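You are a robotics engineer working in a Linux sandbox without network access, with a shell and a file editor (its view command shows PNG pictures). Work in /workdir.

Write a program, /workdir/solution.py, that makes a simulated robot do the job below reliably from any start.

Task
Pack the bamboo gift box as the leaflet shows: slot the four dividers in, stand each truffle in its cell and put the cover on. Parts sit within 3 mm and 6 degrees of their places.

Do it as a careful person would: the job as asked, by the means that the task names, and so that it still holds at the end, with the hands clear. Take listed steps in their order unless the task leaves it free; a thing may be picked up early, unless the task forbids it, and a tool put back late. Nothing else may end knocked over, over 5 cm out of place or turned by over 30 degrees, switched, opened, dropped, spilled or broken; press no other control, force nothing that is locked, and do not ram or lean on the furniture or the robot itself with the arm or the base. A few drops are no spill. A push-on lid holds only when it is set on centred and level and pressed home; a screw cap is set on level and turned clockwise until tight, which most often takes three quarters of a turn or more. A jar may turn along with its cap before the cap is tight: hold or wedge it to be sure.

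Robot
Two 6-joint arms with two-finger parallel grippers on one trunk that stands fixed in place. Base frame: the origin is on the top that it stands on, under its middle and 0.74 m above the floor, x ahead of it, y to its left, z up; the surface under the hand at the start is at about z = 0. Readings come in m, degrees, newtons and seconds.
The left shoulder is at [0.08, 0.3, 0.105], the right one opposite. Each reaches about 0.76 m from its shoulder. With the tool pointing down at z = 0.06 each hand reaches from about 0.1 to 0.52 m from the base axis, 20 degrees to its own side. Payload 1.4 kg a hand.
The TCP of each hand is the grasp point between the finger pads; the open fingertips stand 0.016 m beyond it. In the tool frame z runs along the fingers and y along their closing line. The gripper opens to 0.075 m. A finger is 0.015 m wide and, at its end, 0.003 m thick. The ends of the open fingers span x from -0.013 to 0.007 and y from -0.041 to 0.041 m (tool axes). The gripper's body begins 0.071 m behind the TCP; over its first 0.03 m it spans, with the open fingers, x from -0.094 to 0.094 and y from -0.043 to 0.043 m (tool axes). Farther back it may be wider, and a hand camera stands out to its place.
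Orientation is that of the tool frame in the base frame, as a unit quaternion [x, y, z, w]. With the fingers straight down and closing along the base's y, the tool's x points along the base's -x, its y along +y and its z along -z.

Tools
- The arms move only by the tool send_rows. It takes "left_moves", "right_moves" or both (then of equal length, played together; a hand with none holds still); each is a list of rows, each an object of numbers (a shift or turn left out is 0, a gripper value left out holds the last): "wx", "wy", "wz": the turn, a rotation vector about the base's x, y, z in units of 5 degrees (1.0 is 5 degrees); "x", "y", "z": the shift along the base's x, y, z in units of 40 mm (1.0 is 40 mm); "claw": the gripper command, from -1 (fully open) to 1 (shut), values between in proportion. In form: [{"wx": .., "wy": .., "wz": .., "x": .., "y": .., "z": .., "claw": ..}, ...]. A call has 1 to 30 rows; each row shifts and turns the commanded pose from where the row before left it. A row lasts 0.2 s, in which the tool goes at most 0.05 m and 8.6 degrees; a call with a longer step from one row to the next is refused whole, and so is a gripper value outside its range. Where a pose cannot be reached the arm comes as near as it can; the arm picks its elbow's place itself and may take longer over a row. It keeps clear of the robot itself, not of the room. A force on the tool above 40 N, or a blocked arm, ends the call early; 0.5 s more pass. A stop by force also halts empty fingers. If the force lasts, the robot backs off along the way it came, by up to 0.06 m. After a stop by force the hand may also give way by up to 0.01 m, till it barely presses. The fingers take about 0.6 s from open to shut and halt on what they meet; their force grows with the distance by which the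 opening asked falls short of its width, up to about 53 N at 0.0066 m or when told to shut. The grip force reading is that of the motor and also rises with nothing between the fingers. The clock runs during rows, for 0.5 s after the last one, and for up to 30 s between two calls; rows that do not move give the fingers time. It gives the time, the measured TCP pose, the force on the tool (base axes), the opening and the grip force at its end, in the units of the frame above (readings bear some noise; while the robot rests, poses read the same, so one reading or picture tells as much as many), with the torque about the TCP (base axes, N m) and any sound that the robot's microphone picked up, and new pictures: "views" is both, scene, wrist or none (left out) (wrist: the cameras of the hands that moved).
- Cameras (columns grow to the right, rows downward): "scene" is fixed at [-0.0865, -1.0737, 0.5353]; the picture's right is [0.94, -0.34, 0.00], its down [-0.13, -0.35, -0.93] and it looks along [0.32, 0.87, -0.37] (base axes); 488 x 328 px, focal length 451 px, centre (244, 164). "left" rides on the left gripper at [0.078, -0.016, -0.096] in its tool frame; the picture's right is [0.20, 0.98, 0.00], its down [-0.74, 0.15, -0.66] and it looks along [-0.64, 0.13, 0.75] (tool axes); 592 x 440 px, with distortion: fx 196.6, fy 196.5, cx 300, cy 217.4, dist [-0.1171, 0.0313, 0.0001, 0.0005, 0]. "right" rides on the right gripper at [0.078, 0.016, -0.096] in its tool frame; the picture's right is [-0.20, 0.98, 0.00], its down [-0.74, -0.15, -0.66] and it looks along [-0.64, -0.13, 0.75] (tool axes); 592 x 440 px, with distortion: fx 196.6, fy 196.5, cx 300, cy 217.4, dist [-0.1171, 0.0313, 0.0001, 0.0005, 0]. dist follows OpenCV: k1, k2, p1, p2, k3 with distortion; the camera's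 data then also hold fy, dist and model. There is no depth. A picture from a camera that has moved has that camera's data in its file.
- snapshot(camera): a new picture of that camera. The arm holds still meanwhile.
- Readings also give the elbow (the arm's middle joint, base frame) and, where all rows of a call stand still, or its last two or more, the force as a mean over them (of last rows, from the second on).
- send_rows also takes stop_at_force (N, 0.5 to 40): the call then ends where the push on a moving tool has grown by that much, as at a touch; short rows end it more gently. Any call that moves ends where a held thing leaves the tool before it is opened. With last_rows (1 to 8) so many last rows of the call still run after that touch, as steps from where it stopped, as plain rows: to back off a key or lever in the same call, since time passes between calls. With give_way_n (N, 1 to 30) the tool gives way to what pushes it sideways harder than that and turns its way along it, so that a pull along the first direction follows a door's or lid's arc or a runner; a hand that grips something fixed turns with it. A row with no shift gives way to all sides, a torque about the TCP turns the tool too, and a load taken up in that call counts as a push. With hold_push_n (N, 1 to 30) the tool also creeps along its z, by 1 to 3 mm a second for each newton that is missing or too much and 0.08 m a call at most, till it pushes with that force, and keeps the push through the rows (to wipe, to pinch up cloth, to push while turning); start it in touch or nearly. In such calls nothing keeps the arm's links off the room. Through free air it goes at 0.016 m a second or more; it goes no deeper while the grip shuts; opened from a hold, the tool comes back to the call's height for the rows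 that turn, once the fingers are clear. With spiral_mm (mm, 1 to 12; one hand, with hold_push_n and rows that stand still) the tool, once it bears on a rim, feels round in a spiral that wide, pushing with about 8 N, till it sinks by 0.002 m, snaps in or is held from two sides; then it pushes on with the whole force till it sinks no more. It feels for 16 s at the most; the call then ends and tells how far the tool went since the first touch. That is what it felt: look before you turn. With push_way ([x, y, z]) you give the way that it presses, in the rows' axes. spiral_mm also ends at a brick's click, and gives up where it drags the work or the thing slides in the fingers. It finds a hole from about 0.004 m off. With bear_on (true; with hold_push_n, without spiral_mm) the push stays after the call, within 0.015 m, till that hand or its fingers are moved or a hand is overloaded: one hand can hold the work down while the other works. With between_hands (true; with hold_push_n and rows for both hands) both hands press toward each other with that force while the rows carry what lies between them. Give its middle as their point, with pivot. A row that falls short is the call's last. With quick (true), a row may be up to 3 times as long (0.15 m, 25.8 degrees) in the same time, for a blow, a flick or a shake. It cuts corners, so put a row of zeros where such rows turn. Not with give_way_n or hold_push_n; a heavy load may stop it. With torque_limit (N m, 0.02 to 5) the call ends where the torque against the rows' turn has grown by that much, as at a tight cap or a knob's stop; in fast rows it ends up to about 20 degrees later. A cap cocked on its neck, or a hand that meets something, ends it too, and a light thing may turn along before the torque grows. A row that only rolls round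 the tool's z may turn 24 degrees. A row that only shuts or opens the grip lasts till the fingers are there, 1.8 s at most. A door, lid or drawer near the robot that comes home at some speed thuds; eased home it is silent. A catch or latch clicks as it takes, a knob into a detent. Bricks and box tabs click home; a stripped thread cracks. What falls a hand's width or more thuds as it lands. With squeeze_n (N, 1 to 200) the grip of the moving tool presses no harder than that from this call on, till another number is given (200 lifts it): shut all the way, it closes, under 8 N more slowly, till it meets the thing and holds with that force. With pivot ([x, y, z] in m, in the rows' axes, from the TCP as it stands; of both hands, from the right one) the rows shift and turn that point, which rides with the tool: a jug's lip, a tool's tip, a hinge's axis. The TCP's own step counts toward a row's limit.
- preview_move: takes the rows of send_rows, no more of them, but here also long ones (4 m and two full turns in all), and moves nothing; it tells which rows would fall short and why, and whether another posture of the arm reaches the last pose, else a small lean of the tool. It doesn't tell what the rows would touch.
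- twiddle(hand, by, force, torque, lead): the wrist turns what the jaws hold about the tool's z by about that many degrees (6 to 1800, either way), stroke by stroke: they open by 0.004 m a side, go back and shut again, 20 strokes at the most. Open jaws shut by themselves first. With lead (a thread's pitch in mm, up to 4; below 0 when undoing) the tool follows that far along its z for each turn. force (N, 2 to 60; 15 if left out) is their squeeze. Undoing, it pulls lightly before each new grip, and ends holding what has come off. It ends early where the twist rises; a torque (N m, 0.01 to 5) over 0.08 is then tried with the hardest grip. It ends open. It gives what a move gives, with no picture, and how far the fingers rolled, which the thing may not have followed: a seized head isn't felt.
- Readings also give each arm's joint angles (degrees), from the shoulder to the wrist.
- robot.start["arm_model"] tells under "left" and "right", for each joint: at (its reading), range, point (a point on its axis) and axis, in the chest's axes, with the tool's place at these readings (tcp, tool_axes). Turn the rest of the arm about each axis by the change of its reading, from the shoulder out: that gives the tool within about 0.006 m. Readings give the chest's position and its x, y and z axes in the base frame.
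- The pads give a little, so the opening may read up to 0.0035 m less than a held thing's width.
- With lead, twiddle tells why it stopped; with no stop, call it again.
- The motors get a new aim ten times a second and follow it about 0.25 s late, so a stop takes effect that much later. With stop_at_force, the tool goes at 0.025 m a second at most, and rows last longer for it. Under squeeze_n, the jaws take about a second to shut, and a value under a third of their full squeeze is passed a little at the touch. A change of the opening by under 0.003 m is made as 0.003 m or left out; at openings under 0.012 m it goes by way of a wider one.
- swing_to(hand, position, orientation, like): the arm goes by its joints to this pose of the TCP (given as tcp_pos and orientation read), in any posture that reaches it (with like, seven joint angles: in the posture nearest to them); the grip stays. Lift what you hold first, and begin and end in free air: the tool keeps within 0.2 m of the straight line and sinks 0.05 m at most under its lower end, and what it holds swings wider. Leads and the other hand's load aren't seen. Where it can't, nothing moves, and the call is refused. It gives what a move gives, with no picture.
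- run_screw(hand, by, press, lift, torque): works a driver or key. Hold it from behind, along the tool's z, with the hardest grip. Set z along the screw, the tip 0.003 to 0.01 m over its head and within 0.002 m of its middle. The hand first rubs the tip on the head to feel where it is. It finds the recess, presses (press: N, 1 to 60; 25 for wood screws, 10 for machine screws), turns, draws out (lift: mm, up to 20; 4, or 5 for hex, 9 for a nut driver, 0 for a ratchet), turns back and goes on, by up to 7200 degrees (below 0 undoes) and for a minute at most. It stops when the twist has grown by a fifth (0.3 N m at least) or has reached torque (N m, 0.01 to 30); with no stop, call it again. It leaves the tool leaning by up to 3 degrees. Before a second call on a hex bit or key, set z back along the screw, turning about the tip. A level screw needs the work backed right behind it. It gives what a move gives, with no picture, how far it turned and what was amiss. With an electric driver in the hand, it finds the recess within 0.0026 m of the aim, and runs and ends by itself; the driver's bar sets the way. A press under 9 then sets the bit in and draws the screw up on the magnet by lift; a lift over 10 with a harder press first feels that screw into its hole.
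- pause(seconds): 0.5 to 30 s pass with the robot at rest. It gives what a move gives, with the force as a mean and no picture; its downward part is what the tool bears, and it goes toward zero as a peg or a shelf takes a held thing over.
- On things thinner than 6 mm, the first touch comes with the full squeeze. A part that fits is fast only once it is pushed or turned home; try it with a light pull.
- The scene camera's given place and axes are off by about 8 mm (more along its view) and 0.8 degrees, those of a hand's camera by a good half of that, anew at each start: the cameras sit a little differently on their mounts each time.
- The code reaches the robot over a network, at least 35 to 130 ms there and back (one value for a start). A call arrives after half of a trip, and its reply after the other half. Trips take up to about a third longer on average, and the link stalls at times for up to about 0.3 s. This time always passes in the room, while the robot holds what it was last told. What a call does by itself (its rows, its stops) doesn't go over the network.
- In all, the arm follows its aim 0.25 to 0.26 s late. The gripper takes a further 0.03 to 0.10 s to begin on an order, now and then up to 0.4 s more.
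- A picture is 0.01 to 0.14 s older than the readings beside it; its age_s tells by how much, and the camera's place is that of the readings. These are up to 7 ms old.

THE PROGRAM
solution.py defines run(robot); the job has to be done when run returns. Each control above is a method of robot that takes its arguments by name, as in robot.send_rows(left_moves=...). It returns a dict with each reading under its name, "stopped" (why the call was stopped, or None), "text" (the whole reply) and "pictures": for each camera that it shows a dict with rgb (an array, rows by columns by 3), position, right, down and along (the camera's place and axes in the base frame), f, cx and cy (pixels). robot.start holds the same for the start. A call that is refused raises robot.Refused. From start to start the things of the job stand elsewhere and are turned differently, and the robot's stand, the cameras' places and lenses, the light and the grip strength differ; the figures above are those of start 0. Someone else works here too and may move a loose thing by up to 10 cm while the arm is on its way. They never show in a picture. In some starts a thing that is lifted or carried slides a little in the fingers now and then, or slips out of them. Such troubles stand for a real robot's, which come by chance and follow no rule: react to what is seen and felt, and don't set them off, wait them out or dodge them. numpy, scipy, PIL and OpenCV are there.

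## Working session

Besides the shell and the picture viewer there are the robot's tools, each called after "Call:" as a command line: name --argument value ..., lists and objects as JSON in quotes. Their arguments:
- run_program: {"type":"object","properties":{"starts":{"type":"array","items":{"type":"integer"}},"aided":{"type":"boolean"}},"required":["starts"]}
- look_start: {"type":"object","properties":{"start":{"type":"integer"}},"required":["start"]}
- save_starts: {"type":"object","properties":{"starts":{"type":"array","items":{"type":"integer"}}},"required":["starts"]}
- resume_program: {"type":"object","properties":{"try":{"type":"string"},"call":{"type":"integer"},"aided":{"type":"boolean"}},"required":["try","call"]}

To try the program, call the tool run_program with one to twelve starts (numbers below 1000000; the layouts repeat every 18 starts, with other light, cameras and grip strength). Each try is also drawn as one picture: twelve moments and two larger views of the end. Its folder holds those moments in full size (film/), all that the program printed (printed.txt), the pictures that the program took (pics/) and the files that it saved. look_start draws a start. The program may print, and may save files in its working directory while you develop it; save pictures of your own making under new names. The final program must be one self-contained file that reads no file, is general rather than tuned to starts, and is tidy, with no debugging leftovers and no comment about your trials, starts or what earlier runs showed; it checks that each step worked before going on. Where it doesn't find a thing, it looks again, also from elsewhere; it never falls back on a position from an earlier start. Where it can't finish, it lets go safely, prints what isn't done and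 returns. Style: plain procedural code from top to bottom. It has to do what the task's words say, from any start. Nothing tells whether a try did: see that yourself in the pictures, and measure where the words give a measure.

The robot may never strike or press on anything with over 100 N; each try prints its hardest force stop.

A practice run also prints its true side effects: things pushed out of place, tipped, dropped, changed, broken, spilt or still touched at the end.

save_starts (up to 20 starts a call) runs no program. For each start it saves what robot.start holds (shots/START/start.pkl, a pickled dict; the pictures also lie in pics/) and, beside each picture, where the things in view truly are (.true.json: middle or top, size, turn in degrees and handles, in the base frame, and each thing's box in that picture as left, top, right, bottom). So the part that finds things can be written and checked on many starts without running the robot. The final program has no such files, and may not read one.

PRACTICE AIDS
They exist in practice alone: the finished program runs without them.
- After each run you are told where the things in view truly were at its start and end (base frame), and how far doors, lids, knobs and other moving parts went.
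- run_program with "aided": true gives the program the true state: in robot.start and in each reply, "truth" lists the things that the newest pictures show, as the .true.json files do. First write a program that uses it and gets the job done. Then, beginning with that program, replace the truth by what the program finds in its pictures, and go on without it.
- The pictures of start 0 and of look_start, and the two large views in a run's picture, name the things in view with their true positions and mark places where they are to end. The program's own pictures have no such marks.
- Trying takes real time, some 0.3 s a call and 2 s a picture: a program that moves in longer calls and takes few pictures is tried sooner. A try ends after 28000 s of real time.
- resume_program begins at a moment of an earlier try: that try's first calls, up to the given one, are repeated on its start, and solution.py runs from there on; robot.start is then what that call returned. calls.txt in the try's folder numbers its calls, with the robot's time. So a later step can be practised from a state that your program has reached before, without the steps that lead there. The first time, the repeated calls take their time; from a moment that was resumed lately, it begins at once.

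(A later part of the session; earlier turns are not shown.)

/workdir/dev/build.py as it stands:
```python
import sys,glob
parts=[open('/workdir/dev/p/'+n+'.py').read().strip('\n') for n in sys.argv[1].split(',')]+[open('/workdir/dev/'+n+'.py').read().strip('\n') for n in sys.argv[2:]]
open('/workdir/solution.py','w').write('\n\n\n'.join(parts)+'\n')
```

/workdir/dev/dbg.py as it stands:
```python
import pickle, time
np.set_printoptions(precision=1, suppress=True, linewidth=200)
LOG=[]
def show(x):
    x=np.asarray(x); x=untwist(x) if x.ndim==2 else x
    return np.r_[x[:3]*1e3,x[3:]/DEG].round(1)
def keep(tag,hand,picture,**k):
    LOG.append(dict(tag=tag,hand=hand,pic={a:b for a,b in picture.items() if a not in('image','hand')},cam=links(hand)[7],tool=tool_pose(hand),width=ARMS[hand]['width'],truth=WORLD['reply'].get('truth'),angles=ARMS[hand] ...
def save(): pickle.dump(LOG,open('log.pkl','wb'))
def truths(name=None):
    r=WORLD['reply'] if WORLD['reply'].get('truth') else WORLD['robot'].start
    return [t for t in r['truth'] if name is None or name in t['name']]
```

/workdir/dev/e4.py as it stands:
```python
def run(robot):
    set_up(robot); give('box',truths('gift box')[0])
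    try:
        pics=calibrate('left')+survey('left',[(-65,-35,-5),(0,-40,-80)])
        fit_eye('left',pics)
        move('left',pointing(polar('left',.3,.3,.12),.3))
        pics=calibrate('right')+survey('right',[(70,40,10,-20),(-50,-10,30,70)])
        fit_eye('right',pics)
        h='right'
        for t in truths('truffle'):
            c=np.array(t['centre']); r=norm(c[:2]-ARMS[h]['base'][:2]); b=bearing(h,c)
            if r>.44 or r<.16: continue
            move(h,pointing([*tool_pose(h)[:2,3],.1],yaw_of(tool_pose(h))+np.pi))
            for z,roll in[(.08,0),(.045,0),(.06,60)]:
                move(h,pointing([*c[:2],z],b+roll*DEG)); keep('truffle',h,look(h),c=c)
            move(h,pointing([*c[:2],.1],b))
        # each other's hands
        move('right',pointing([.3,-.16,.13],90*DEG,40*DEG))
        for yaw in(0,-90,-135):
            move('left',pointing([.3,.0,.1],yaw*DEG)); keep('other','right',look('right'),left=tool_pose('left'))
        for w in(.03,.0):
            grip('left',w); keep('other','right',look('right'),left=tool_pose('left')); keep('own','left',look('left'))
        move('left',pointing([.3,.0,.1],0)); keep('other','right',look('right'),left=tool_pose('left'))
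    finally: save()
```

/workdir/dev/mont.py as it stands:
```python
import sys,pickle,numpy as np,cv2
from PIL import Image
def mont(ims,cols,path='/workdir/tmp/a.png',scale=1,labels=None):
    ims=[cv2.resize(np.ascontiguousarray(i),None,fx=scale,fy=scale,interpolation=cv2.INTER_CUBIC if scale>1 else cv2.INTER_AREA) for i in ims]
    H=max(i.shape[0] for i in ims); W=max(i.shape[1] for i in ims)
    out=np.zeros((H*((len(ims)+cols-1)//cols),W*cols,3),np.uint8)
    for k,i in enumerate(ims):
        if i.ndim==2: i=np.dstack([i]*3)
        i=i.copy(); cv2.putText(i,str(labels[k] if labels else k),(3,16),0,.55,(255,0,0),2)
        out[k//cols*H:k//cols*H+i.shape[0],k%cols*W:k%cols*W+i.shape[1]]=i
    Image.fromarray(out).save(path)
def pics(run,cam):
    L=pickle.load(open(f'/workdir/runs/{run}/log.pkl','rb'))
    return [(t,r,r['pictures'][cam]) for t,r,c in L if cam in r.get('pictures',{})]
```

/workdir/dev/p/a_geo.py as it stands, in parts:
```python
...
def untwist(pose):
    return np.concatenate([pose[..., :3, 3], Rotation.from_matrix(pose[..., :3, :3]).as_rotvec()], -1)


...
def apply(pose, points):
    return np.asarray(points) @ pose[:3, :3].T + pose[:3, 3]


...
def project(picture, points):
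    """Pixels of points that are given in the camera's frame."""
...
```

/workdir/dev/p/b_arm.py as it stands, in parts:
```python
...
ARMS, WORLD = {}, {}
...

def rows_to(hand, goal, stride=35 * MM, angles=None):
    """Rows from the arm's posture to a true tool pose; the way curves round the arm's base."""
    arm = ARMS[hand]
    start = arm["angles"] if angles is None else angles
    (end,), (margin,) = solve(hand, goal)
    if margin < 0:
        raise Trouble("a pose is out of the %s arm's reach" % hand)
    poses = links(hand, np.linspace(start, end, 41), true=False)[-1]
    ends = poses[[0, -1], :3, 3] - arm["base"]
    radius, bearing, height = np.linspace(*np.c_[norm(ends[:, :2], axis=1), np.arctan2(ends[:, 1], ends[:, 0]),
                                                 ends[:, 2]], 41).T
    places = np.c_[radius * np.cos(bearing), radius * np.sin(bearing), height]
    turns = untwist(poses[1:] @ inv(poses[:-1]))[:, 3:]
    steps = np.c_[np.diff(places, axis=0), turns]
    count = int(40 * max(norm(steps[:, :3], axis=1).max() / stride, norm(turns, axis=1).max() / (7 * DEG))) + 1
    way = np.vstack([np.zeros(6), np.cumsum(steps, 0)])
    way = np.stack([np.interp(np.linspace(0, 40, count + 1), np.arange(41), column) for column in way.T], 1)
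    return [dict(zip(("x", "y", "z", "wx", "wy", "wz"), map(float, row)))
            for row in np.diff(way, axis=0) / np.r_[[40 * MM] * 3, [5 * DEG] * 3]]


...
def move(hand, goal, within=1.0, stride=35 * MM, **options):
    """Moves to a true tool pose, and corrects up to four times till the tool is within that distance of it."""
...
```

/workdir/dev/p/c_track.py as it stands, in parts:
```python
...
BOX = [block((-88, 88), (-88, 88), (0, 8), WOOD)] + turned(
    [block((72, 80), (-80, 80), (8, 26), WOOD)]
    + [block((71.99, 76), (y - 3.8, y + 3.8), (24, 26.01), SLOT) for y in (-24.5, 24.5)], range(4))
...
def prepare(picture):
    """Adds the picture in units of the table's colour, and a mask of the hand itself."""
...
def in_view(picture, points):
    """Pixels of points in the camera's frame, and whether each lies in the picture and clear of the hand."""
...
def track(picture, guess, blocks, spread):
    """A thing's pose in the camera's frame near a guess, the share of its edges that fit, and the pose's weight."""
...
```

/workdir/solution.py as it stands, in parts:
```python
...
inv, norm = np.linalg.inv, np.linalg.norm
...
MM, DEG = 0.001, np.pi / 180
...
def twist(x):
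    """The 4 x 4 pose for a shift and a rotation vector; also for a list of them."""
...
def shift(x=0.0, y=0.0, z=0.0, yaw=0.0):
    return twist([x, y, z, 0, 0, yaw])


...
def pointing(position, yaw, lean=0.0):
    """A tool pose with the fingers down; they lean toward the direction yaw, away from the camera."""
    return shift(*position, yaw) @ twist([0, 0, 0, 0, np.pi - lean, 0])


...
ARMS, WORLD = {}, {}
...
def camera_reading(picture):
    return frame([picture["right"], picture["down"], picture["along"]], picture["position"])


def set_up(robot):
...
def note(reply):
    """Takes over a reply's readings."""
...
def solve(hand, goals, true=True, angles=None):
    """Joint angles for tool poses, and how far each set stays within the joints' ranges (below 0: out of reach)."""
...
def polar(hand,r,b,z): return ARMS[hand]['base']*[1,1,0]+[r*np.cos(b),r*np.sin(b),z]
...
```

Call:
run_program --starts '[3]' --aided true

```text
start 3: the program crashed; ended at 0 s after 0 calls; force stops 0; side effects: none; picture: runs/006_start3/film.png
truly, at the start (base frame, m): bamboo gift box middle [0.354, -0.019, 0.013], turned -89.0 degrees; notched divider middle [0.231, 0.199, 0.021], turned -98.0 degrees; notched divider middle [0.267, 0.194, 0.021], turned -98.0 degrees; notched divider middle [0.302, 0.189, 0.021], turned -98.0 degrees; notched divider middle [0.338, 0.184, 0.021], turned -98.0 degrees; dark chocolate truffle middle [0.47, -0.234, 0.014], turned 48.0 degrees; dark chocolate truffle middle [0.189, 0.033, 0.014], turned 21.0 degrees; dark chocolate truffle middle [0.328, -0.381, 0.013], turned -160.0 degrees; dark chocolate truffle middle [0.282, -0.313, 0.02], turned 46.0 degrees; white chocolate truffle middle [0.125, 0.029, 0.014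], turned -109.0 degrees; white chocolate truffle middle [0.16, -0.295, 0.014], turned 8.0 degrees; white chocolate truffle middle [0.409, -0.409, 0.014], turned 22.0 degrees; white chocolate truffle middle [0.199, -0.142, 0.014], turned 12.0 degrees; pink chocolate truffle middle [0.281, -0.257, 0.02], turned -131.0 degrees; clear box cover middle [0.569, 0.282, 0.03], turned -57.0 degrees; slate board middle [0.333, -0.27, 0.003], turned -90.0 degrees
truly, at the end (base frame, m): bamboo gift box middle [0.354, -0.019, 0.013], turned -89.0 degrees; notched divider middle [0.231, 0.199, 0.021], turned -98.0 degrees; notched divider middle [0.267, 0.194, 0.021], turned -98.0 degrees; notched divider middle [0.302, 0.189, 0.021], turned -98.0 degrees; notched divider middle [0.338, 0.184, 0.021], turned -98.0 degrees; dark chocolate truffle middle [0.47, -0.234, 0.014], turned 48.0 degrees; dark chocolate truffle middle [0.189, 0.033, 0.014], turned 21.0 degrees; dark chocolate truffle middle [0.328, -0.381, 0.013], turned -160.0 degrees; dark chocolate truffle middle [0.282, -0.313, 0.02], turned 46.0 degrees; white chocolate truffle middle [0.125, 0.029, 0.014], turned -109.0 degrees; white chocolate truffle middle [0.16, -0.295, 0.014], turned 8.0 degrees; white chocolate truffle middle [0.409, -0.409, 0.014], turned 22.0 degrees; white chocolate truffle middle [0.199, -0.142, 0.014], turned 12.0 degrees; pink chocolate truffle middle [0.281, -0.257, 0.02], turned -131.0 degrees; clear box cover middle [0.569, 0.282, 0.03], turned -57.0 degrees; slate board middle [0.333, -0.27, 0.003], turned -90.0 degrees
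Traceback (most recent call last):
  File "solution.py", line 508, in run
    pics=calibrate('left')+survey('left',[(-65,-35,-5),(0,-40,-80)])
         ~~~~~~~~~^^^^^^^^
  File "solution.py", line 492, in calibrate
    move(hand,pointing(polar(hand,min(r+dr,.40),be+db,z),be+roll*DEG,lean*DEG))
    ~~~~^^^^^^^^^^^^^^^^^^^^^^^^^^^^^^^^^^^^^^^^^^^^^^^^^^^^^^^^^^^^^^^^^^^^^^^
  File "solution.py", line 253, in move
    reply = send(hand, rows_to(hand, goal, stride) + [{"x": 0.0}], **options)
                       ~~~~~~~^^^^^^^^^^^^^^^^^^^^
  File "solution.py", line 221, in rows_to
    raise Trouble("a pose is out of the %s arm's reach" % hand)
<run_path>.Trouble: a pose is out of the left arm's reach
```

```bash
cd /workdir; python - <<'E'
import pickle,time
exec(open('solution.py').read())
class R: start=pickle.load(open('shots/3/start.pkl','rb'))
set_up(R); h='left'
rs=np.arange(.06,.62,.04)
for roll in(0,45,90):
  print('roll',roll,'   r:',(rs*100).round())
  for z in(.02,.04,.06,.08,.1,.12,.14,.16,.2):
    out=[]
    for r in rs:
        L=np.arange(0,60,2.); G=np.array([shift(*polar(h,r,0,z))@twist([0,0,0,0,-l*DEG,0])@pointing([0,0,0],roll*DEG) for l in L])
        a,m=solve(h,G); ok=np.nonzero(m>3*DEG)[0]; out.append(int(L[ok[0]]) if len(ok) else 99)
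    print('z',z,out)
E
```

```text
roll 0    r: [ 6. 10. 14. 18. 22. 26. 30. 34. 38. 42. 46. 50. 54. 58. 62.]
z 0.02 [0, 0, 0, 0, 0, 0, 0, 0, 0, 0, 0, 8, 18, 26, 36]
z 0.04 [0, 0, 0, 0, 0, 0, 0, 0, 0, 0, 2, 10, 20, 28, 38]
z 0.06 [0, 0, 0, 0, 0, 0, 0, 0, 0, 0, 4, 12, 22, 30, 38]
z 0.08 [0, 0, 0, 0, 0, 0, 0, 0, 0, 0, 8, 14, 22, 32, 40]
z 0.1 [0, 0, 0, 0, 0, 0, 0, 0, 0, 4, 10, 16, 26, 34, 42]
z 0.12 [14, 0, 0, 0, 0, 0, 0, 0, 2, 6, 12, 20, 28, 36, 44]
z 0.14 [99, 4, 0, 0, 0, 0, 0, 0, 4, 10, 16, 22, 30, 38, 46]
z 0.16 [99, 14, 4, 0, 0, 0, 2, 4, 8, 12, 18, 24, 32, 40, 48]
z 0.2 [99, 30, 18, 12, 10, 10, 10, 12, 16, 20, 24, 30, 38, 46, 54]
roll 45    r: [ 6. 10. 14. 18. 22. 26. 30. 34. 38. 42. 46. 50. 54. 58. 62.]
z 0.02 [0, 0, 0, 0, 0, 0, 0, 0, 0, 0, 0, 6, 16, 24, 34]
z 0.04 [0, 0, 0, 0, 0, 0, 0, 0, 0, 0, 0, 8, 16, 26, 34]
z 0.06 [0, 0, 0, 0, 0, 0, 0, 0, 0, 0, 2, 10, 18, 28, 36]
z 0.08 [0, 0, 0, 0, 0, 0, 0, 0, 0, 0, 6, 12, 20, 28, 38]
z 0.1 [0, 0, 0, 0, 0, 0, 0, 0, 0, 2, 8, 14, 22, 30, 40]
z 0.12 [99, 0, 0, 0, 0, 0, 0, 0, 0, 4, 10, 16, 24, 32, 42]
z 0.14 [99, 6, 0, 0, 0, 0, 0, 0, 4, 8, 12, 20, 26, 36, 44]
z 0.16 [99, 18, 6, 0, 0, 0, 2, 4, 6, 10, 16, 22, 30, 38, 46]
z 0.2 [99, 99, 20, 14, 10, 10, 10, 12, 14, 18, 22, 28, 34, 42, 50]
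roll 90    r: [ 6. 10. 14. 18. 22. 26. 30. 34. 38. 42. 46. 50. 54. 58. 62.]
z 0.02 [0, 0, 0, 0, 0, 0, 0, 0, 0, 0, 0, 0, 8, 16, 26]
z 0.04 [0, 0, 0, 0, 0, 0, 0, 0, 0, 0, 0, 2, 10, 18, 28]
z 0.06 [0, 0, 0, 0, 0, 0, 0, 0, 0, 0, 0, 4, 12, 20, 28]
z 0.08 [0, 0, 0, 0, 0, 0, 0, 0, 0, 0, 0, 6, 14, 22, 30]
z 0.1 [99, 0, 0, 0, 0, 0, 0, 0, 0, 0, 4, 8, 16, 24, 32]
z 0.12 [99, 6, 0, 0, 0, 0, 0, 0, 0, 2, 6, 12, 18, 26, 34]
z 0.14 [99, 99, 2, 0, 0, 0, 0, 0, 0, 4, 8, 14, 20, 28, 36]
z 0.16 [99, 99, 10, 4, 0, 0, 0, 2, 4, 8, 12, 16, 22, 30, 38]
z 0.2 [99, 99, 24, 16, 10, 8, 8, 10, 12, 14, 18, 22, 28, 36, 44]
```

```bash
cd /workdir/dev; python - <<'E'
s=open('p/b_arm.py').read()
s=s.replace('''def rows_to(''','''def bearing_of(hand, point):
    x, y = point[:2] - ARMS[hand]["base"][:2]
    return np.arctan2(y, x)


def eased(hand, goal):
    """The pose, leaned outward as far as the arm needs in order to reach it."""
    bearing = bearing_of(hand, goal[:3, 3])
    leans = np.outer(np.arange(0, 50, 3) * DEG, [0, 0, 0, np.sin(bearing), -np.cos(bearing), 0])
    goals = shift(*goal[:3, 3]) @ twist(leans) @ shift(*-goal[:3, 3]) @ goal
    return goals[np.argmax(solve(hand, goals)[1] > 3 * DEG)]


def rows_to(''',1)
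open('p/b_arm.py','w').write(s)
s=open('aid.py').read()
s=s.replace("move(hand,pointing(","go(hand,pointing(")+"def go(h,g,**k): return move(h,eased(h,g),**k)\n"
open('aid.py','w').write(s)
s=open('e4.py').read().replace("move(","go(")
open('e4.py','w').write(s)
E
python build.py a_geo,b_arm,c_track dbg aid e4
```

```text
(no output)
```

Call:
run_program --starts '[3]' --aided true

```text
start 3: the program crashed; ended at 3 s after 2 calls; force stops 0; side effects: none; picture: runs/007_start3/film.png
truly, at the start (base frame, m): bamboo gift box middle [0.354, -0.019, 0.013], turned -89.0 degrees; notched divider middle [0.231, 0.199, 0.021], turned -98.0 degrees; notched divider middle [0.267, 0.194, 0.021], turned -98.0 degrees; notched divider middle [0.302, 0.189, 0.021], turned -98.0 degrees; notched divider middle [0.338, 0.184, 0.021], turned -98.0 degrees; dark chocolate truffle middle [0.47, -0.234, 0.014], turned 48.0 degrees; dark chocolate truffle middle [0.189, 0.033, 0.014], turned 21.0 degrees; dark chocolate truffle middle [0.328, -0.381, 0.013], turned -160.0 degrees; dark chocolate truffle middle [0.282, -0.313, 0.02], turned 46.0 degrees; white chocolate truffle middle [0.125, 0.029, 0.014], turned -109.0 degrees; white chocolate truffle middle [0.16, -0.295, 0.014], turned 8.0 degrees; white chocolate truffle middle [0.409, -0.409, 0.014], turned 22.0 degrees; white chocolate truffle middle [0.199, -0.142, 0.014], turned 12.0 degrees; pink chocolate truffle middle [0.281, -0.257, 0.02], turned -131.0 degrees; clear box cover middle [0.569, 0.282, 0.03], turned -57.0 degrees; slate board middle [0.333, -0.27, 0.003], turned -90.0 degrees
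truly, at the end (base frame, m): bamboo gift box middle [0.354, -0.019, 0.013], turned -89.0 degrees; notched divider middle [0.231, 0.199, 0.021], turned -98.0 degrees; notched divider middle [0.267, 0.194, 0.021], turned -98.0 degrees; notched divider middle [0.302, 0.189, 0.021], turned -98.0 degrees; notched divider middle [0.338, 0.184, 0.021], turned -98.0 degrees; dark chocolate truffle middle [0.47, -0.234, 0.014], turned 48.0 degrees; dark chocolate truffle middle [0.189, 0.033, 0.014], turned 21.0 degrees; dark chocolate truffle middle [0.328, -0.381, 0.013], turned -160.0 degrees; dark chocolate truffle middle [0.282, -0.313, 0.02], turned 46.0 degrees; white chocolate truffle middle [0.125, 0.029, 0.014], turned -109.0 degrees; white chocolate truffle middle [0.16, -0.295, 0.014], turned 8.0 degrees; white chocolate truffle middle [0.409, -0.409, 0.014], turned 22.0 degrees; white chocolate truffle middle [0.199, -0.142, 0.014], turned 12.0 degrees; pink chocolate truffle middle [0.281, -0.257, 0.02], turned -131.0 degrees; clear box cover middle [0.569, 0.282, 0.03], turned -57.0 degrees; slate board middle [0.333, -0.27, 0.003], turned -90.0 degrees
Traceback (most recent call last):
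  File "solution.py", line 522, in run
    pics=calibrate('left')+survey('left',[(-65,-35,-5),(0,-40,-80)])
         ~~~~~~~~~^^^^^^^^
  File "solution.py", line 506, in calibrate
    give('box',truths('gift box')[0]); p=look(hand); give('box',truths('gift box')[0]); pics.append(p); sight(hand,'box',BOX,p)
                                         ~~~~^^^^^^
  File "solution.py", line 366, in look
    picture = note(WORLD["robot"].snapshot(camera=hand))["pictures"][hand]
              ~~~~^^^^^^^^^^^^^^^^^^^^^^^^^^^^^^^^^^^^^^
  File "solution.py", line 127, in note
    arm["angles"] = solve(hand, tool_reading(reply, hand), true=False, angles=arm["angles"])[0][0]
                                ~~~~~~~~~~~~^^^^^^^^^^^^^
  File "solution.py", line 96, in tool_reading
    return twist(np.r_[reply[hand + "_tcp_pos"], Rotation.from_quat(reply[hand + "_orientation"]).as_rotvec()])
                       ~~~~~^^^^^^^^^^^^^^^^^^^
KeyError: 'left_tcp_pos'
```

```bash
cd /workdir/dev; python - <<'E'
s=open('p/c_track.py').read()
s=s.replace('''    picture = note(WORLD["robot"].snapshot(camera=hand))["pictures"][hand]
''','''    picture, arm = WORLD["robot"].snapshot(camera=hand)["pictures"][hand], ARMS[hand]
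    arm["angles"] = solve(hand, camera_reading(picture) @ inv(arm["mount"]), False, arm["angles"])[0][0]
''')
open('p/c_track.py','w').write(s)
s=open('dbg.py').read()
s=s[:s.index('def save')]+'''CALLS=[]
class Tap:
    def __init__(s,r): s.r=r; s.start=r.start; s.Refused=r.Refused; WORLD['truth']=r.start.get('truth'); CALLS.append(('start',{},r.start))
    def __getattr__(s,n):
        def f(**k):
            try: a=getattr(s.r,n)(**k)
            except s.r.Refused as e: CALLS.append((n,k,str(e))); raise
            if a.get('truth'): WORLD['truth']=a['truth']
            b=dict(a)
            if 'pictures' in b: b['pictures']={c:dict(p) for c,p in b['pictures'].items()}
            CALLS.append((n,k,b)); return a
        return f
def save():
    pickle.dump(LOG,open('log.pkl','wb')); pickle.dump(CALLS,open('calls.pkl','wb'))
def truths(name=None):
    for r in (WORLD['truth'],WORLD['robot'].start['truth']):
        a=[t for t in r if name is None or name in t['name']]
        if a: return a
'''
s=s.replace("WORLD['reply'].get('truth')","WORLD['truth']")
open('dbg.py','w').write(s)
s=open('e4.py').read().replace("set_up(robot)","set_up(Tap(robot))").replace("for t in truths('truffle'):","for t in [t for t in robot.start['truth'] if 'truffle' in t['name']]:")
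open('e4.py','w').write(s)
E
cat > mock.py <<'E'
# dry run: ideal arm, stale pictures; catches plain coding errors
import pickle,sys,os,numpy as np
from scipy.spatial.transform import Rotation as Rot
os.makedirs('/workdir/tmp/w',exist_ok=True); os.chdir('/workdir/tmp/w')
G={}; exec(compile(open('/workdir/solution.py').read(),'solution.py','exec'),G)
class R:
    class Refused(Exception): pass
    start=pickle.load(open('/workdir/runs/005_start3/log.pkl','rb'))[0][1]
    def __init__(s): s.r={k:v for k,v in s.start.items() if k!='pictures'}; s.r['text']=''
    def send_rows(s,left_moves=None,right_moves=None,**k):
        for h,rows in(('left',left_moves),('right',right_moves)):
            for w in rows or []:
                d=np.array([w.get(a,0) for a in'xyz'])*.04; t=np.array([w.get('w'+a,0) for a in'xyz'])*5
                assert np.linalg.norm(d)<=.05 and np.linalg.norm(t)<=8.6 and len(rows)<=30
                s.r[h+'_tcp_pos']=s.r[h+'_tcp_pos']+d; s.r[h+'_orientation']=(Rot.from_rotvec(t,degrees=True)*Rot.from_quat(s.r[h+'_orientation'])).as_quat()
                if 'claw' in w: s.r[h+'_grip_width']=.0375*(1-w['claw'])
        return dict(s.r)
    def pause(s,**k): return dict(s.r)
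    def preview_move(s,**k): return {'text':''}
    def snapshot(s,camera):
        p=dict(s.start['pictures'][camera])
        if camera!='scene':
            T=G['tool_reading'](s.r,camera)@G['ARMS'][camera]['mount']; p.update(position=T[:3,3],right=T[:3,0],down=T[:3,1],along=T[:3,2])
        return {'pictures':{camera:p}}
G['run'](R())
E
python build.py a_geo,b_arm,c_track dbg aid e4; python mock.py | tail -4
```

```text
 right box sup 0.10 innov [ 29.3 -33.2 -10.2  -3.6  -4.2   3.2] sd [26.9 25.8 19.   3.7  3.9  3.8] 0.5s
 right box sup 0.14 innov [  7.3 -34.5  26.4  -6.2   0.8  -9. ] sd [25.5 27.8 18.8  4.   3.6  3.8] 0.5s
 right box sup 0.05 innov [-19.9  35.   30.9   6.5   1.2   6. ] sd [28.4 29.2 19.8  3.9  3.8  3.7] 0.4s
right eye [-0.6 -0.9 -6.5] [-1.1 -5.9  0.9  5.5]
```

Call:
run_program --starts '[3]' --aided true

```text
start 3: the program ran to its end; ended at 161 s after 124 calls; force stops 0; side effects: none; picture: runs/008_start3/film.png
truly, at the start (base frame, m): bamboo gift box middle [0.354, -0.019, 0.013], turned -89.0 degrees; notched divider middle [0.231, 0.199, 0.021], turned -98.0 degrees; notched divider middle [0.267, 0.194, 0.021], turned -98.0 degrees; notched divider middle [0.302, 0.189, 0.021], turned -98.0 degrees; notched divider middle [0.338, 0.184, 0.021], turned -98.0 degrees; dark chocolate truffle middle [0.47, -0.234, 0.014], turned 48.0 degrees; dark chocolate truffle middle [0.189, 0.033, 0.014], turned 21.0 degrees; dark chocolate truffle middle [0.328, -0.381, 0.013], turned -160.0 degrees; dark chocolate truffle middle [0.282, -0.313, 0.02], turned 46.0 degrees; white chocolate truffle middle [0.125, 0.029, 0.014], turned -109.0 degrees; white chocolate truffle middle [0.16, -0.295, 0.014], turned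 8.0 degrees; white chocolate truffle middle [0.409, -0.409, 0.014], turned 22.0 degrees; white chocolate truffle middle [0.199, -0.142, 0.014], turned 12.0 degrees; pink chocolate truffle middle [0.281, -0.257, 0.02], turned -131.0 degrees; clear box cover middle [0.569, 0.282, 0.03], turned -57.0 degrees; slate board middle [0.333, -0.27, 0.003], turned -90.0 degrees
truly, at the end (base frame, m): bamboo gift box middle [0.354, -0.019, 0.013], turned -89.0 degrees; notched divider middle [0.231, 0.199, 0.021], turned -98.0 degrees; notched divider middle [0.267, 0.194, 0.021], turned -98.0 degrees; notched divider middle [0.302, 0.189, 0.021], turned -98.0 degrees; notched divider middle [0.338, 0.184, 0.021], turned -98.0 degrees; dark chocolate truffle middle [0.47, -0.234, 0.014], turned 48.0 degrees; dark chocolate truffle middle [0.189, 0.033, 0.014], turned 21.0 degrees; dark chocolate truffle middle [0.328, -0.381, 0.013], turned -160.0 degrees; dark chocolate truffle middle [0.282, -0.313, 0.02], turned 46.0 degrees; white chocolate truffle middle [0.125, 0.029, 0.014], turned -109.0 degrees; white chocolate truffle middle [0.16, -0.295, 0.014], turned 8.0 degrees; white chocolate truffle middle [0.409, -0.409, 0.014], turned 22.0 degrees; white chocolate truffle middle [0.199, -0.142, 0.014], turned 12.0 degrees; pink chocolate truffle middle [0.281, -0.257, 0.02], turned -131.0 degrees; clear box cover middle [0.569, 0.282, 0.03], turned -57.0 degrees; slate board middle [0.333, -0.27, 0.003], turned -90.0 degrees
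 left box sup 0.87 innov [ 0.6 10.  -9.3 -0.6  0.5 -1.7] sd [29.2 28.2 19.3  3.7  3.9  3.8] 0.3s
 left box sup 0.76 innov [-5.3 -0.1 -0.8 -0.1  0.1  0.1] sd [4.6 4.7 1.8 0.5 0.6 0.9] 0.3s
 left box sup 0.71 innov [ 1.9 -5.1  1.7 -0.  -0.1 -0.5] sd [3.7 3.4 1.3 0.5 0.5 0.8] 0.2s
 left box sup 0.78 innov [ 2.5  2.3  1.2 -0.1 -0.3  0.3] sd [2.8 2.8 1.7 0.4 0.4 0.8] 0.2s
left eye [ 7.3 -1.4 -9.6] [-0.1  0.6  0.1 -0.6]
 right box sup 0.91 innov [11.9 -5.9 -1.4 -2.5 -1.8 -4.3] sd [28.3 29.1 18.8  3.9  3.7  3.8] 0.2s
 right box sup 0.74 innov [ 1.9 -0.3  1.2  0.2  0.1  0.4] sd [4.8 4.8 2.2 0.6 0.6 0.9] 0.2s
 right box sup 0.75 innov [ 0.3  2.3  0.4 -0.3 -0.  -0.5] sd [4.  4.1 1.2 0.5 0.5 0.8] 0.2s
 right box sup 0.90 innov [-2.1 -0.5 -0.9 -0.1  0.2  0.2] sd [2.7 2.6 1.8 0.4 0.4 0.8] 0.2s
right eye [-0.1 -3.1  0.5] [-0.1 -0.3  0.   0.3]
```

```bash
cd /workdir; cat > dev/an.py <<'E'
import sys,pickle,glob; sys.path.insert(0,'/workdir/dev')
from mont import mont
import numpy as np
np.set_printoptions(precision=1, suppress=True, linewidth=200)
for f in sorted(glob.glob('/workdir/dev/p/[a-y]_*.py')): exec(compile(open(f).read(),f,'exec'))
def log(run): return pickle.load(open(glob.glob(f'/workdir/runs/{run}*/log.pkl')[0],'rb'))
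def show(x):
    x=np.asarray(x); x=untwist(x) if x.ndim==2 else x
    return np.r_[x[:3]*1e3,x[3:]/DEG].round(1)
def crop(im,uv,r):
    u,v=np.round(uv).astype(int); return cv2.copyMakeBorder(im,200,200,200,200,0)[max(v+200-r,0):v+200+r,max(u+200-r,0):u+200+r]
E
python - <<'E'
exec(open('dev/an.py').read())
L=log('008')
mont([crop(e['pic']['rgb'],project(e['pic'],apply(inv(e['cam']),e['c'])),48) for e in L if e['tag']=='truffle'],6,scale=2.5,path='tmp/b.png')
mont([e['pic']['rgb'] for e in L if e['tag'] in('other','own')],3,scale=.9)
E
```

```text
(no output)
```

View /workdir/tmp/b.png

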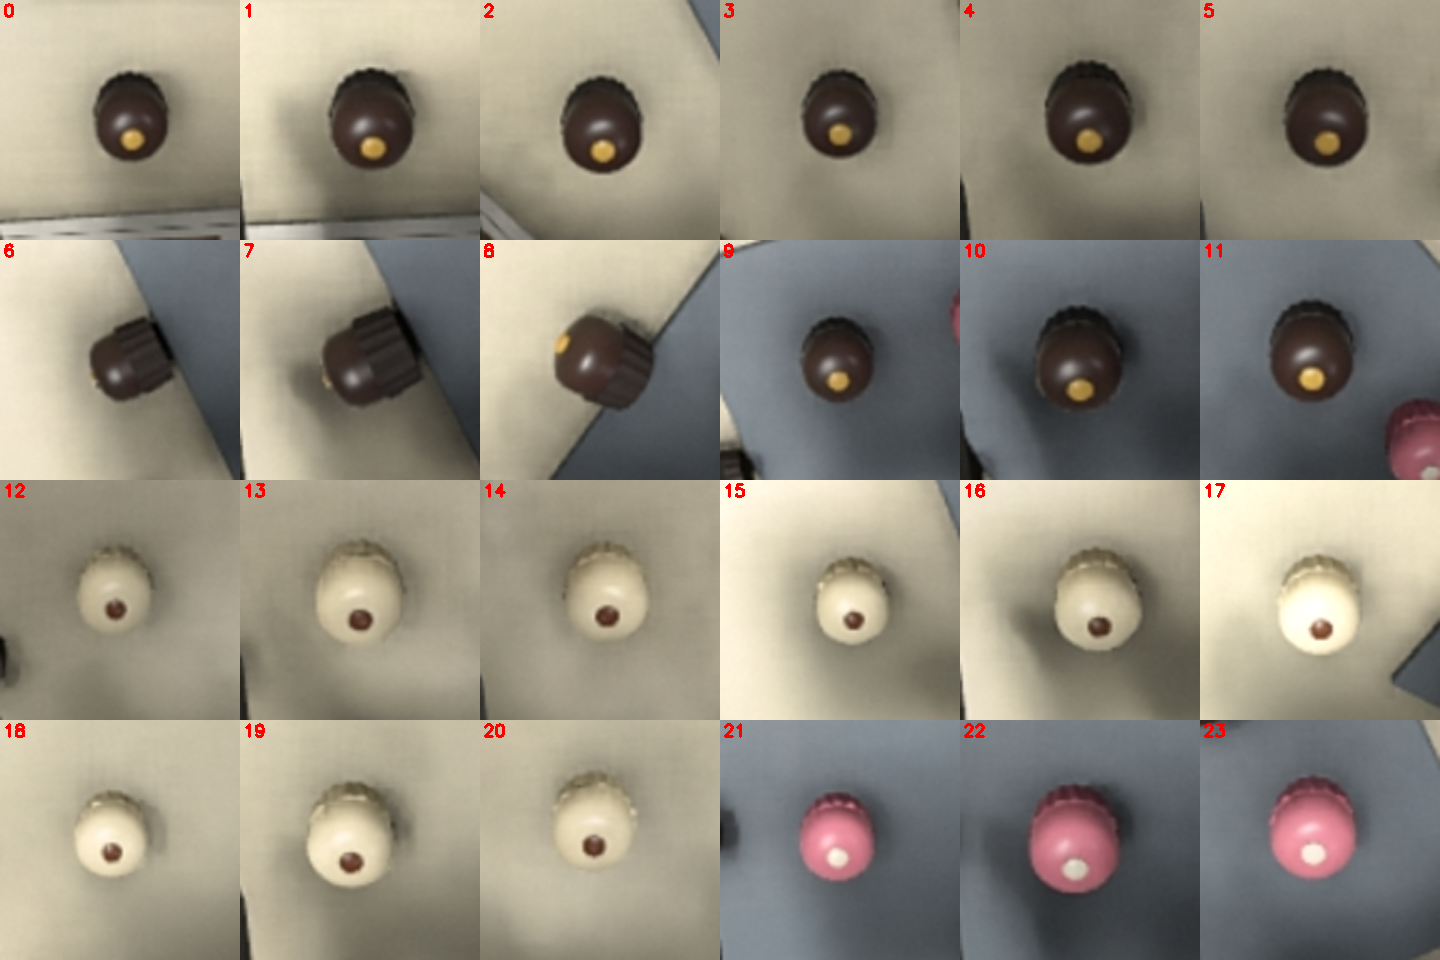

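View /workdir/tmp/a.png

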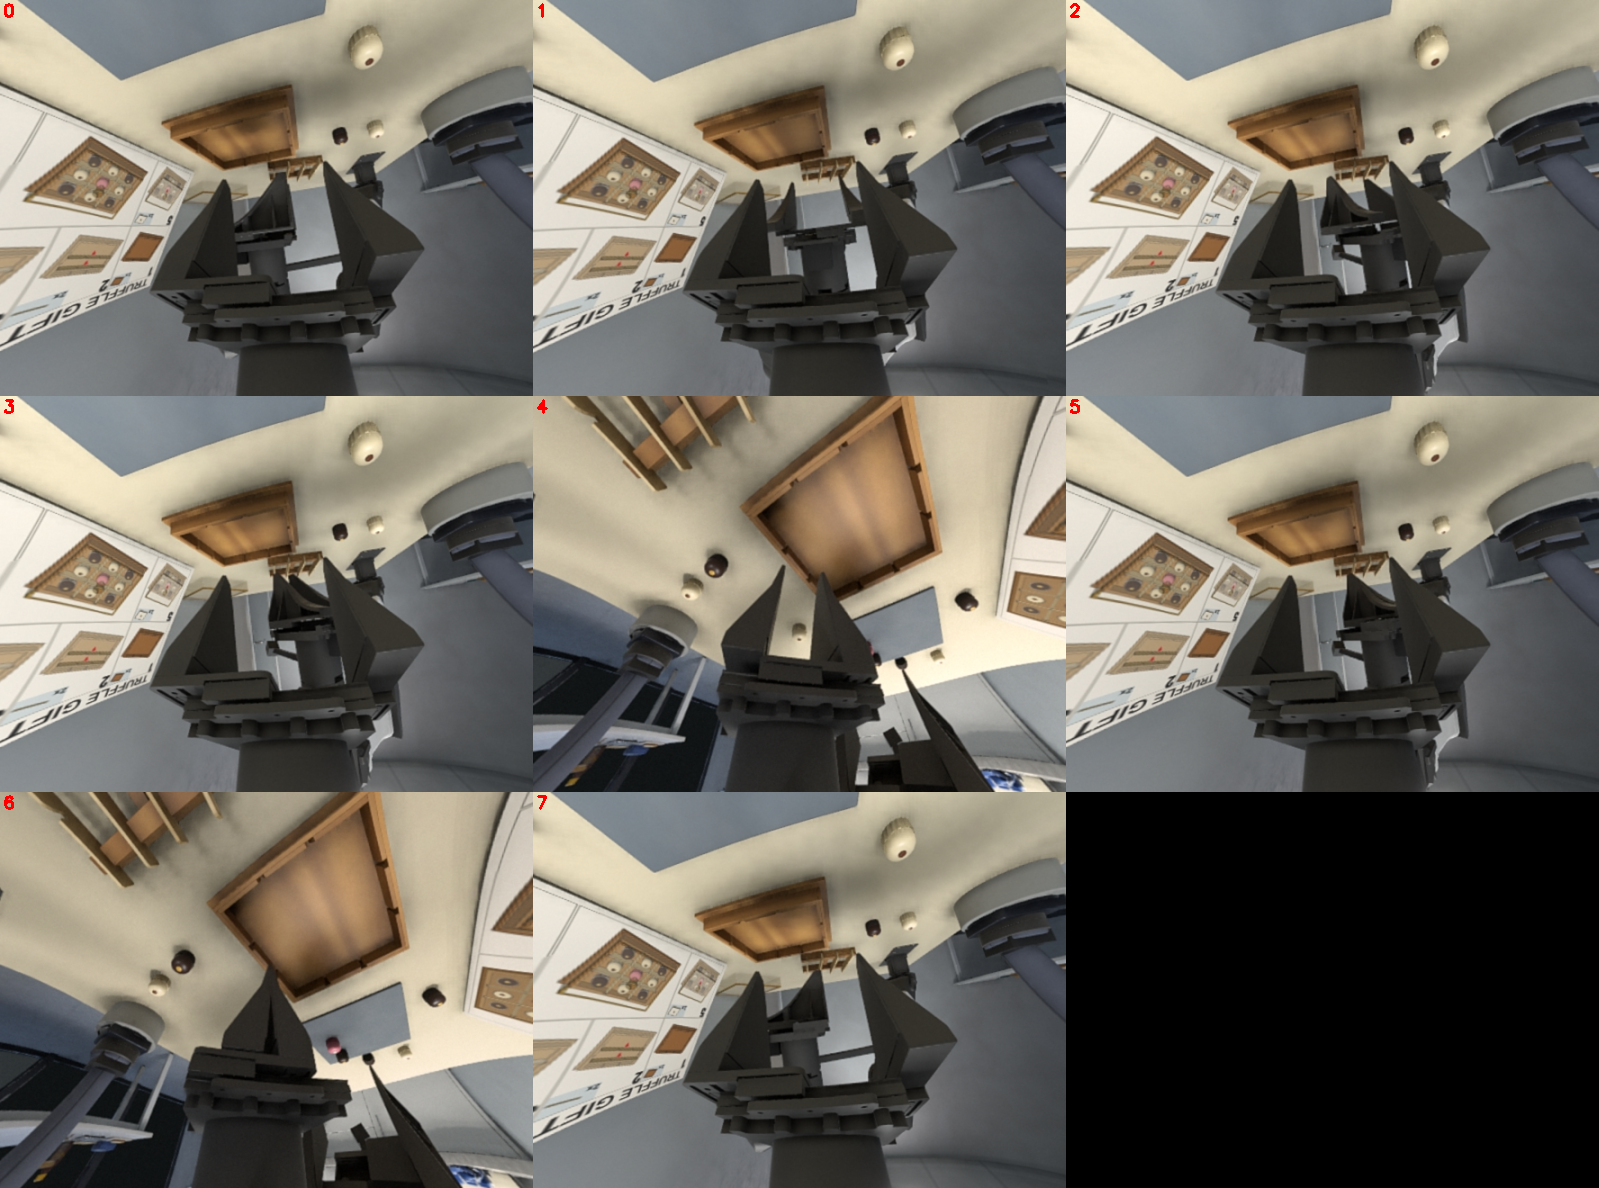

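```bash
cd /workdir; python - <<'E'
exec(open('dev/an.py').read())
L=log('008'); O=[e for e in L if e['tag']=='other']
def plane(e,T,ax,off,ur,vr,res=.0003):
    U,V=np.meshgrid(np.arange(*ur,res),np.arange(*vr,res)); P=np.stack([U,U*0+off,V] if ax==0 else [U*0+off,U,V],-1)
    uv=project(e['pic'],apply(inv(e['cam'])@T,P)).astype(np.float32); im=cv2.remap((255*(e['pic']['rgb']/255.)**.55).astype(np.uint8),uv[...,0],uv[...,1],cv2.INTER_CUBIC)
    for a in np.arange(-.2,.2,.01):
        c=(255,0,0) if abs(a)<1e-6 else (0,255,255)
        if ur[0]<a<ur[1]-.001: im[::5,int(round((a-ur[0])/res))]=c
        if vr[0]<a<vr[1]-.001: im[int(round((a-vr[0])/res)),::5]=c
    return im
mont([plane(O[5],O[5]['left'],0,0,(-.11,.11),(-.13,.03)),plane(O[1],O[1]['left'],1,0,(-.11,.11),(-.13,.03))],2)
E
```

```text
(no output)
```

View /workdir/tmp/a.png

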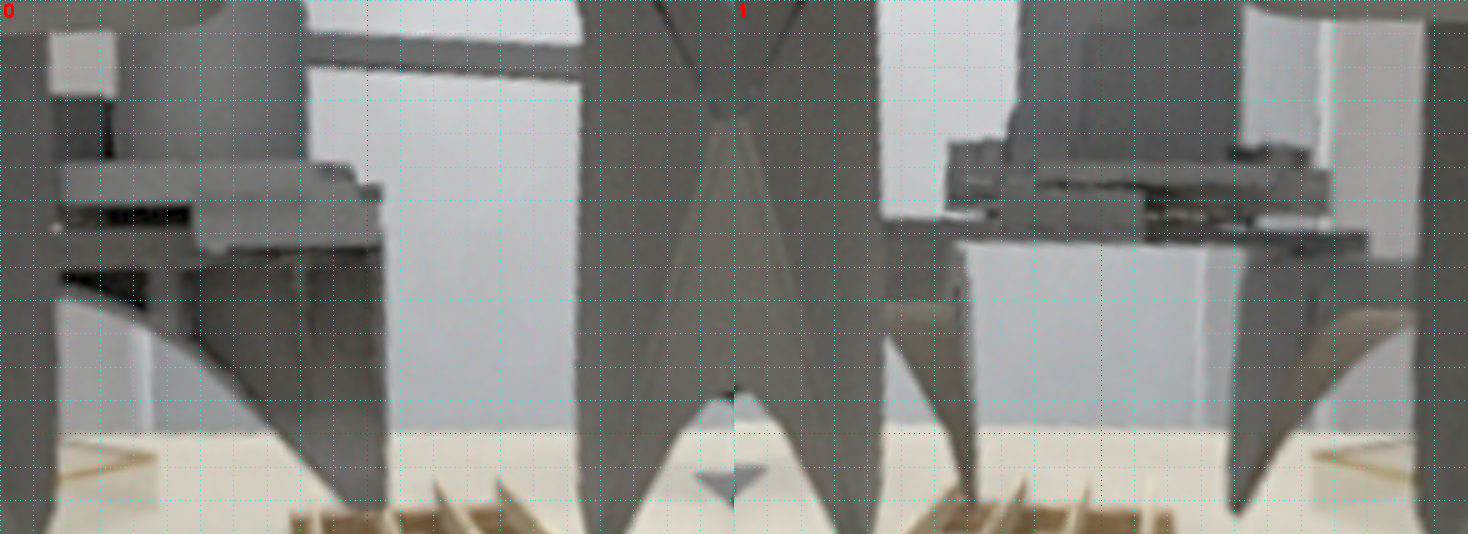

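```bash
cd /workdir; python - <<'E'
exec(open('dev/an.py').read())
L=log('008'); S=[e for e in L if e['tag']=='survey']
def top(e,z=0,res=.0025):
    Y,X=np.meshgrid(np.arange(.65,-.65,-res),np.arange(.8,-.05,-res)); P=np.stack([X,Y,X*0+z],-1)
    p=prepare(dict(e['pic'])); uv,ok=in_view(p,apply(inv(e['cam']),P)); uv=uv.astype(np.float32)
    return cv2.remap(p['image'].astype(np.float32),uv[...,0],uv[...,1],cv2.INTER_LINEAR),ok,norm(P-e['cam'][:3,3],axis=-1)
T=[top(e,res=.00125) for e in S]
D=np.array([np.where(ok,d,9) for i,ok,d in T]); k=D.argmin(0); M=np.take_along_axis(np.array([t[0] for t in T]),k[None,...,None],0)[0]*(D.min(0)<9)[...,None]
M=np.clip(M*170,0,255).astype(np.uint8); M[::80,::4]=(0,255,255); M[::4,40::80]=(0,255,255)
mont([M],1,path='tmp/b.png')
mont([e['pic']['rgb'] for e in S[6:]],4,scale=.65)
for e in [e for e in L if e['tag']=='other'][:1]:
    p=prepare(dict(e['pic'])); g=inv(e['cam'])@shift(.354,-.019,0,-89*DEG); s,sup,w=track(p,g,BOX,np.diag([.005]*3+[.02]*3)**2); print(sup,show(inv(g)@s))
E
```

```text
0.6263157894736842 [ 1.2 -2.6 -6.4 -0.7 -0.2 -0.2]
```

View /workdir/tmp/b.png

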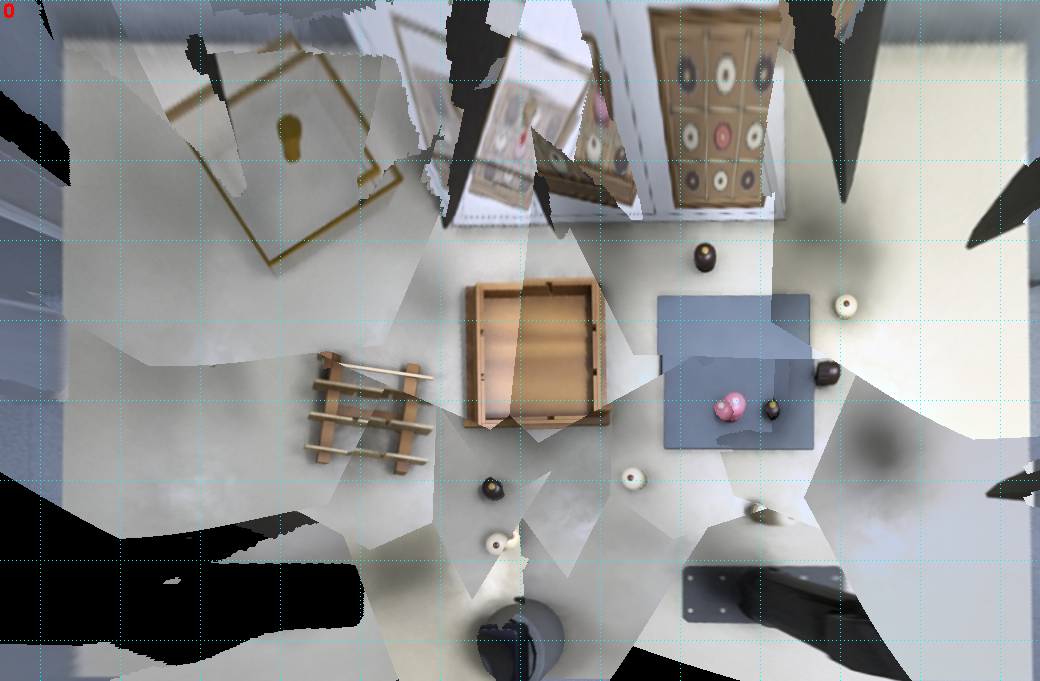

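View /workdir/tmp/a.png

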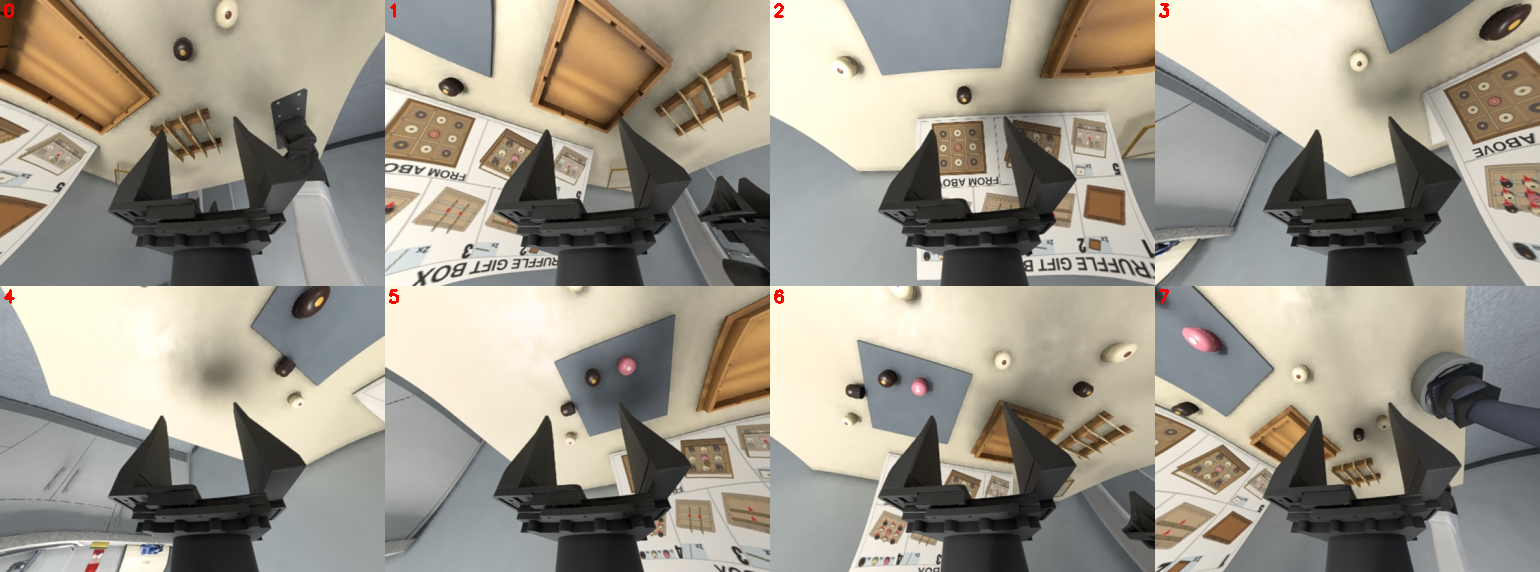

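```bash
cd /workdir; python - <<'E'
exec(open('dev/an.py').read())
L=log('008'); S=[e for e in L if e['tag']=='survey']; T=[e for e in L if e['tag']=='truffle']
def patch(e,c,up,res=.0001,half=.022):
    C=inv(e['cam']); c=apply(C,c); d=c/norm(c); u=C[:3,:3]@up; u=u-d*(u@d); print('view sin',round(norm(u),2),'range',round(norm(c),3)); u/=norm(u); w=np.cross(d,u)
    g=np.arange(-half,half,res); P=c+g[None,:,None]*w-g[:,None,None]*u
    uv=project(e['pic'],P).astype(np.float32); im=cv2.remap((255*(e['pic']['rgb']/255.)**.6).astype(np.uint8),uv[...,0],uv[...,1],cv2.INTER_CUBIC)
    im[20::50,::6]=(0,255,255); im[::6,20::50]=(0,255,255); return im
ax=np.array([np.cos(a:=-70*DEG),np.sin(a),0.1])
mont([patch(T[7],T[7]['c'],ax),patch(T[1],T[1]['c'],np.r_[0,0,1.]),patch(T[22],T[22]['c'],np.r_[0,0,1.])],3,path='tmp/b.png')
# leaflet lean
def pl(e,x0,th):
    Y,Sg=np.meshgrid(np.arange(.15,-.4,-.002),np.arange(.4,0,-.002)); P=np.stack([x0+Sg*np.sin(th),Y,Sg*np.cos(th)],-1)
    p=dict(e['pic']); p['hand']=cv2.dilate((p['rgb'].mean(2)<75).astype(np.uint8),np.ones((3,3)))>0; uv,ok=in_view(p,apply(inv(e['cam']),P)); uv=uv.astype(np.float32)
    return cv2.remap(p['rgb'],uv[...,0],uv[...,1],cv2.INTER_LINEAR),ok
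R=[]
for x0 in np.arange(.51,.535,.004):
  for th in np.arange(10,50,2):
    (a,m),(b,n)=pl(S[7],x0,th*DEG),pl(S[8],x0,th*DEG); k=m&n; R.append((np.corrcoef(a[k].ravel(),b[k].ravel())[0,1],x0,th))
print(sorted(R)[-3:]); _,x0,th=max(R)
A=[pl(S[i],x0,th*DEG)[0] for i in(7,8,12)]
O=[e for e in L if e['tag']=='own']
g=np.percentile([e['pic']['rgb'] for e in S[:6]],70,axis=0).astype(np.uint8)
def gr(im):
    im=(255*(im/255.)**.6).astype(np.uint8)[160:340,130:450]; im=cv2.resize(im,None,fx=2,fy=2,interpolation=cv2.INTER_CUBIC); im[::40,::4]=(0,255,255); im[::4,20::40]=(0,255,255); return im
mont([np.hstack(A)[:,:640],gr(g),gr(O[0]['pic']['rgb']),gr(O[1]['pic']['rgb'])],2)
E
```

```text
view sin 0.96 range 0.151
view sin 0.53 range 0.152
view sin 0.54 range 0.143
[(np.float64(0.6552379780353017), np.float64(0.514), np.int64(30)), (np.float64(0.6587222170482084), np.float64(0.526), np.int64(24)), (np.float64(0.6636911232536914), np.float64(0.518), np.int64(28))]
```

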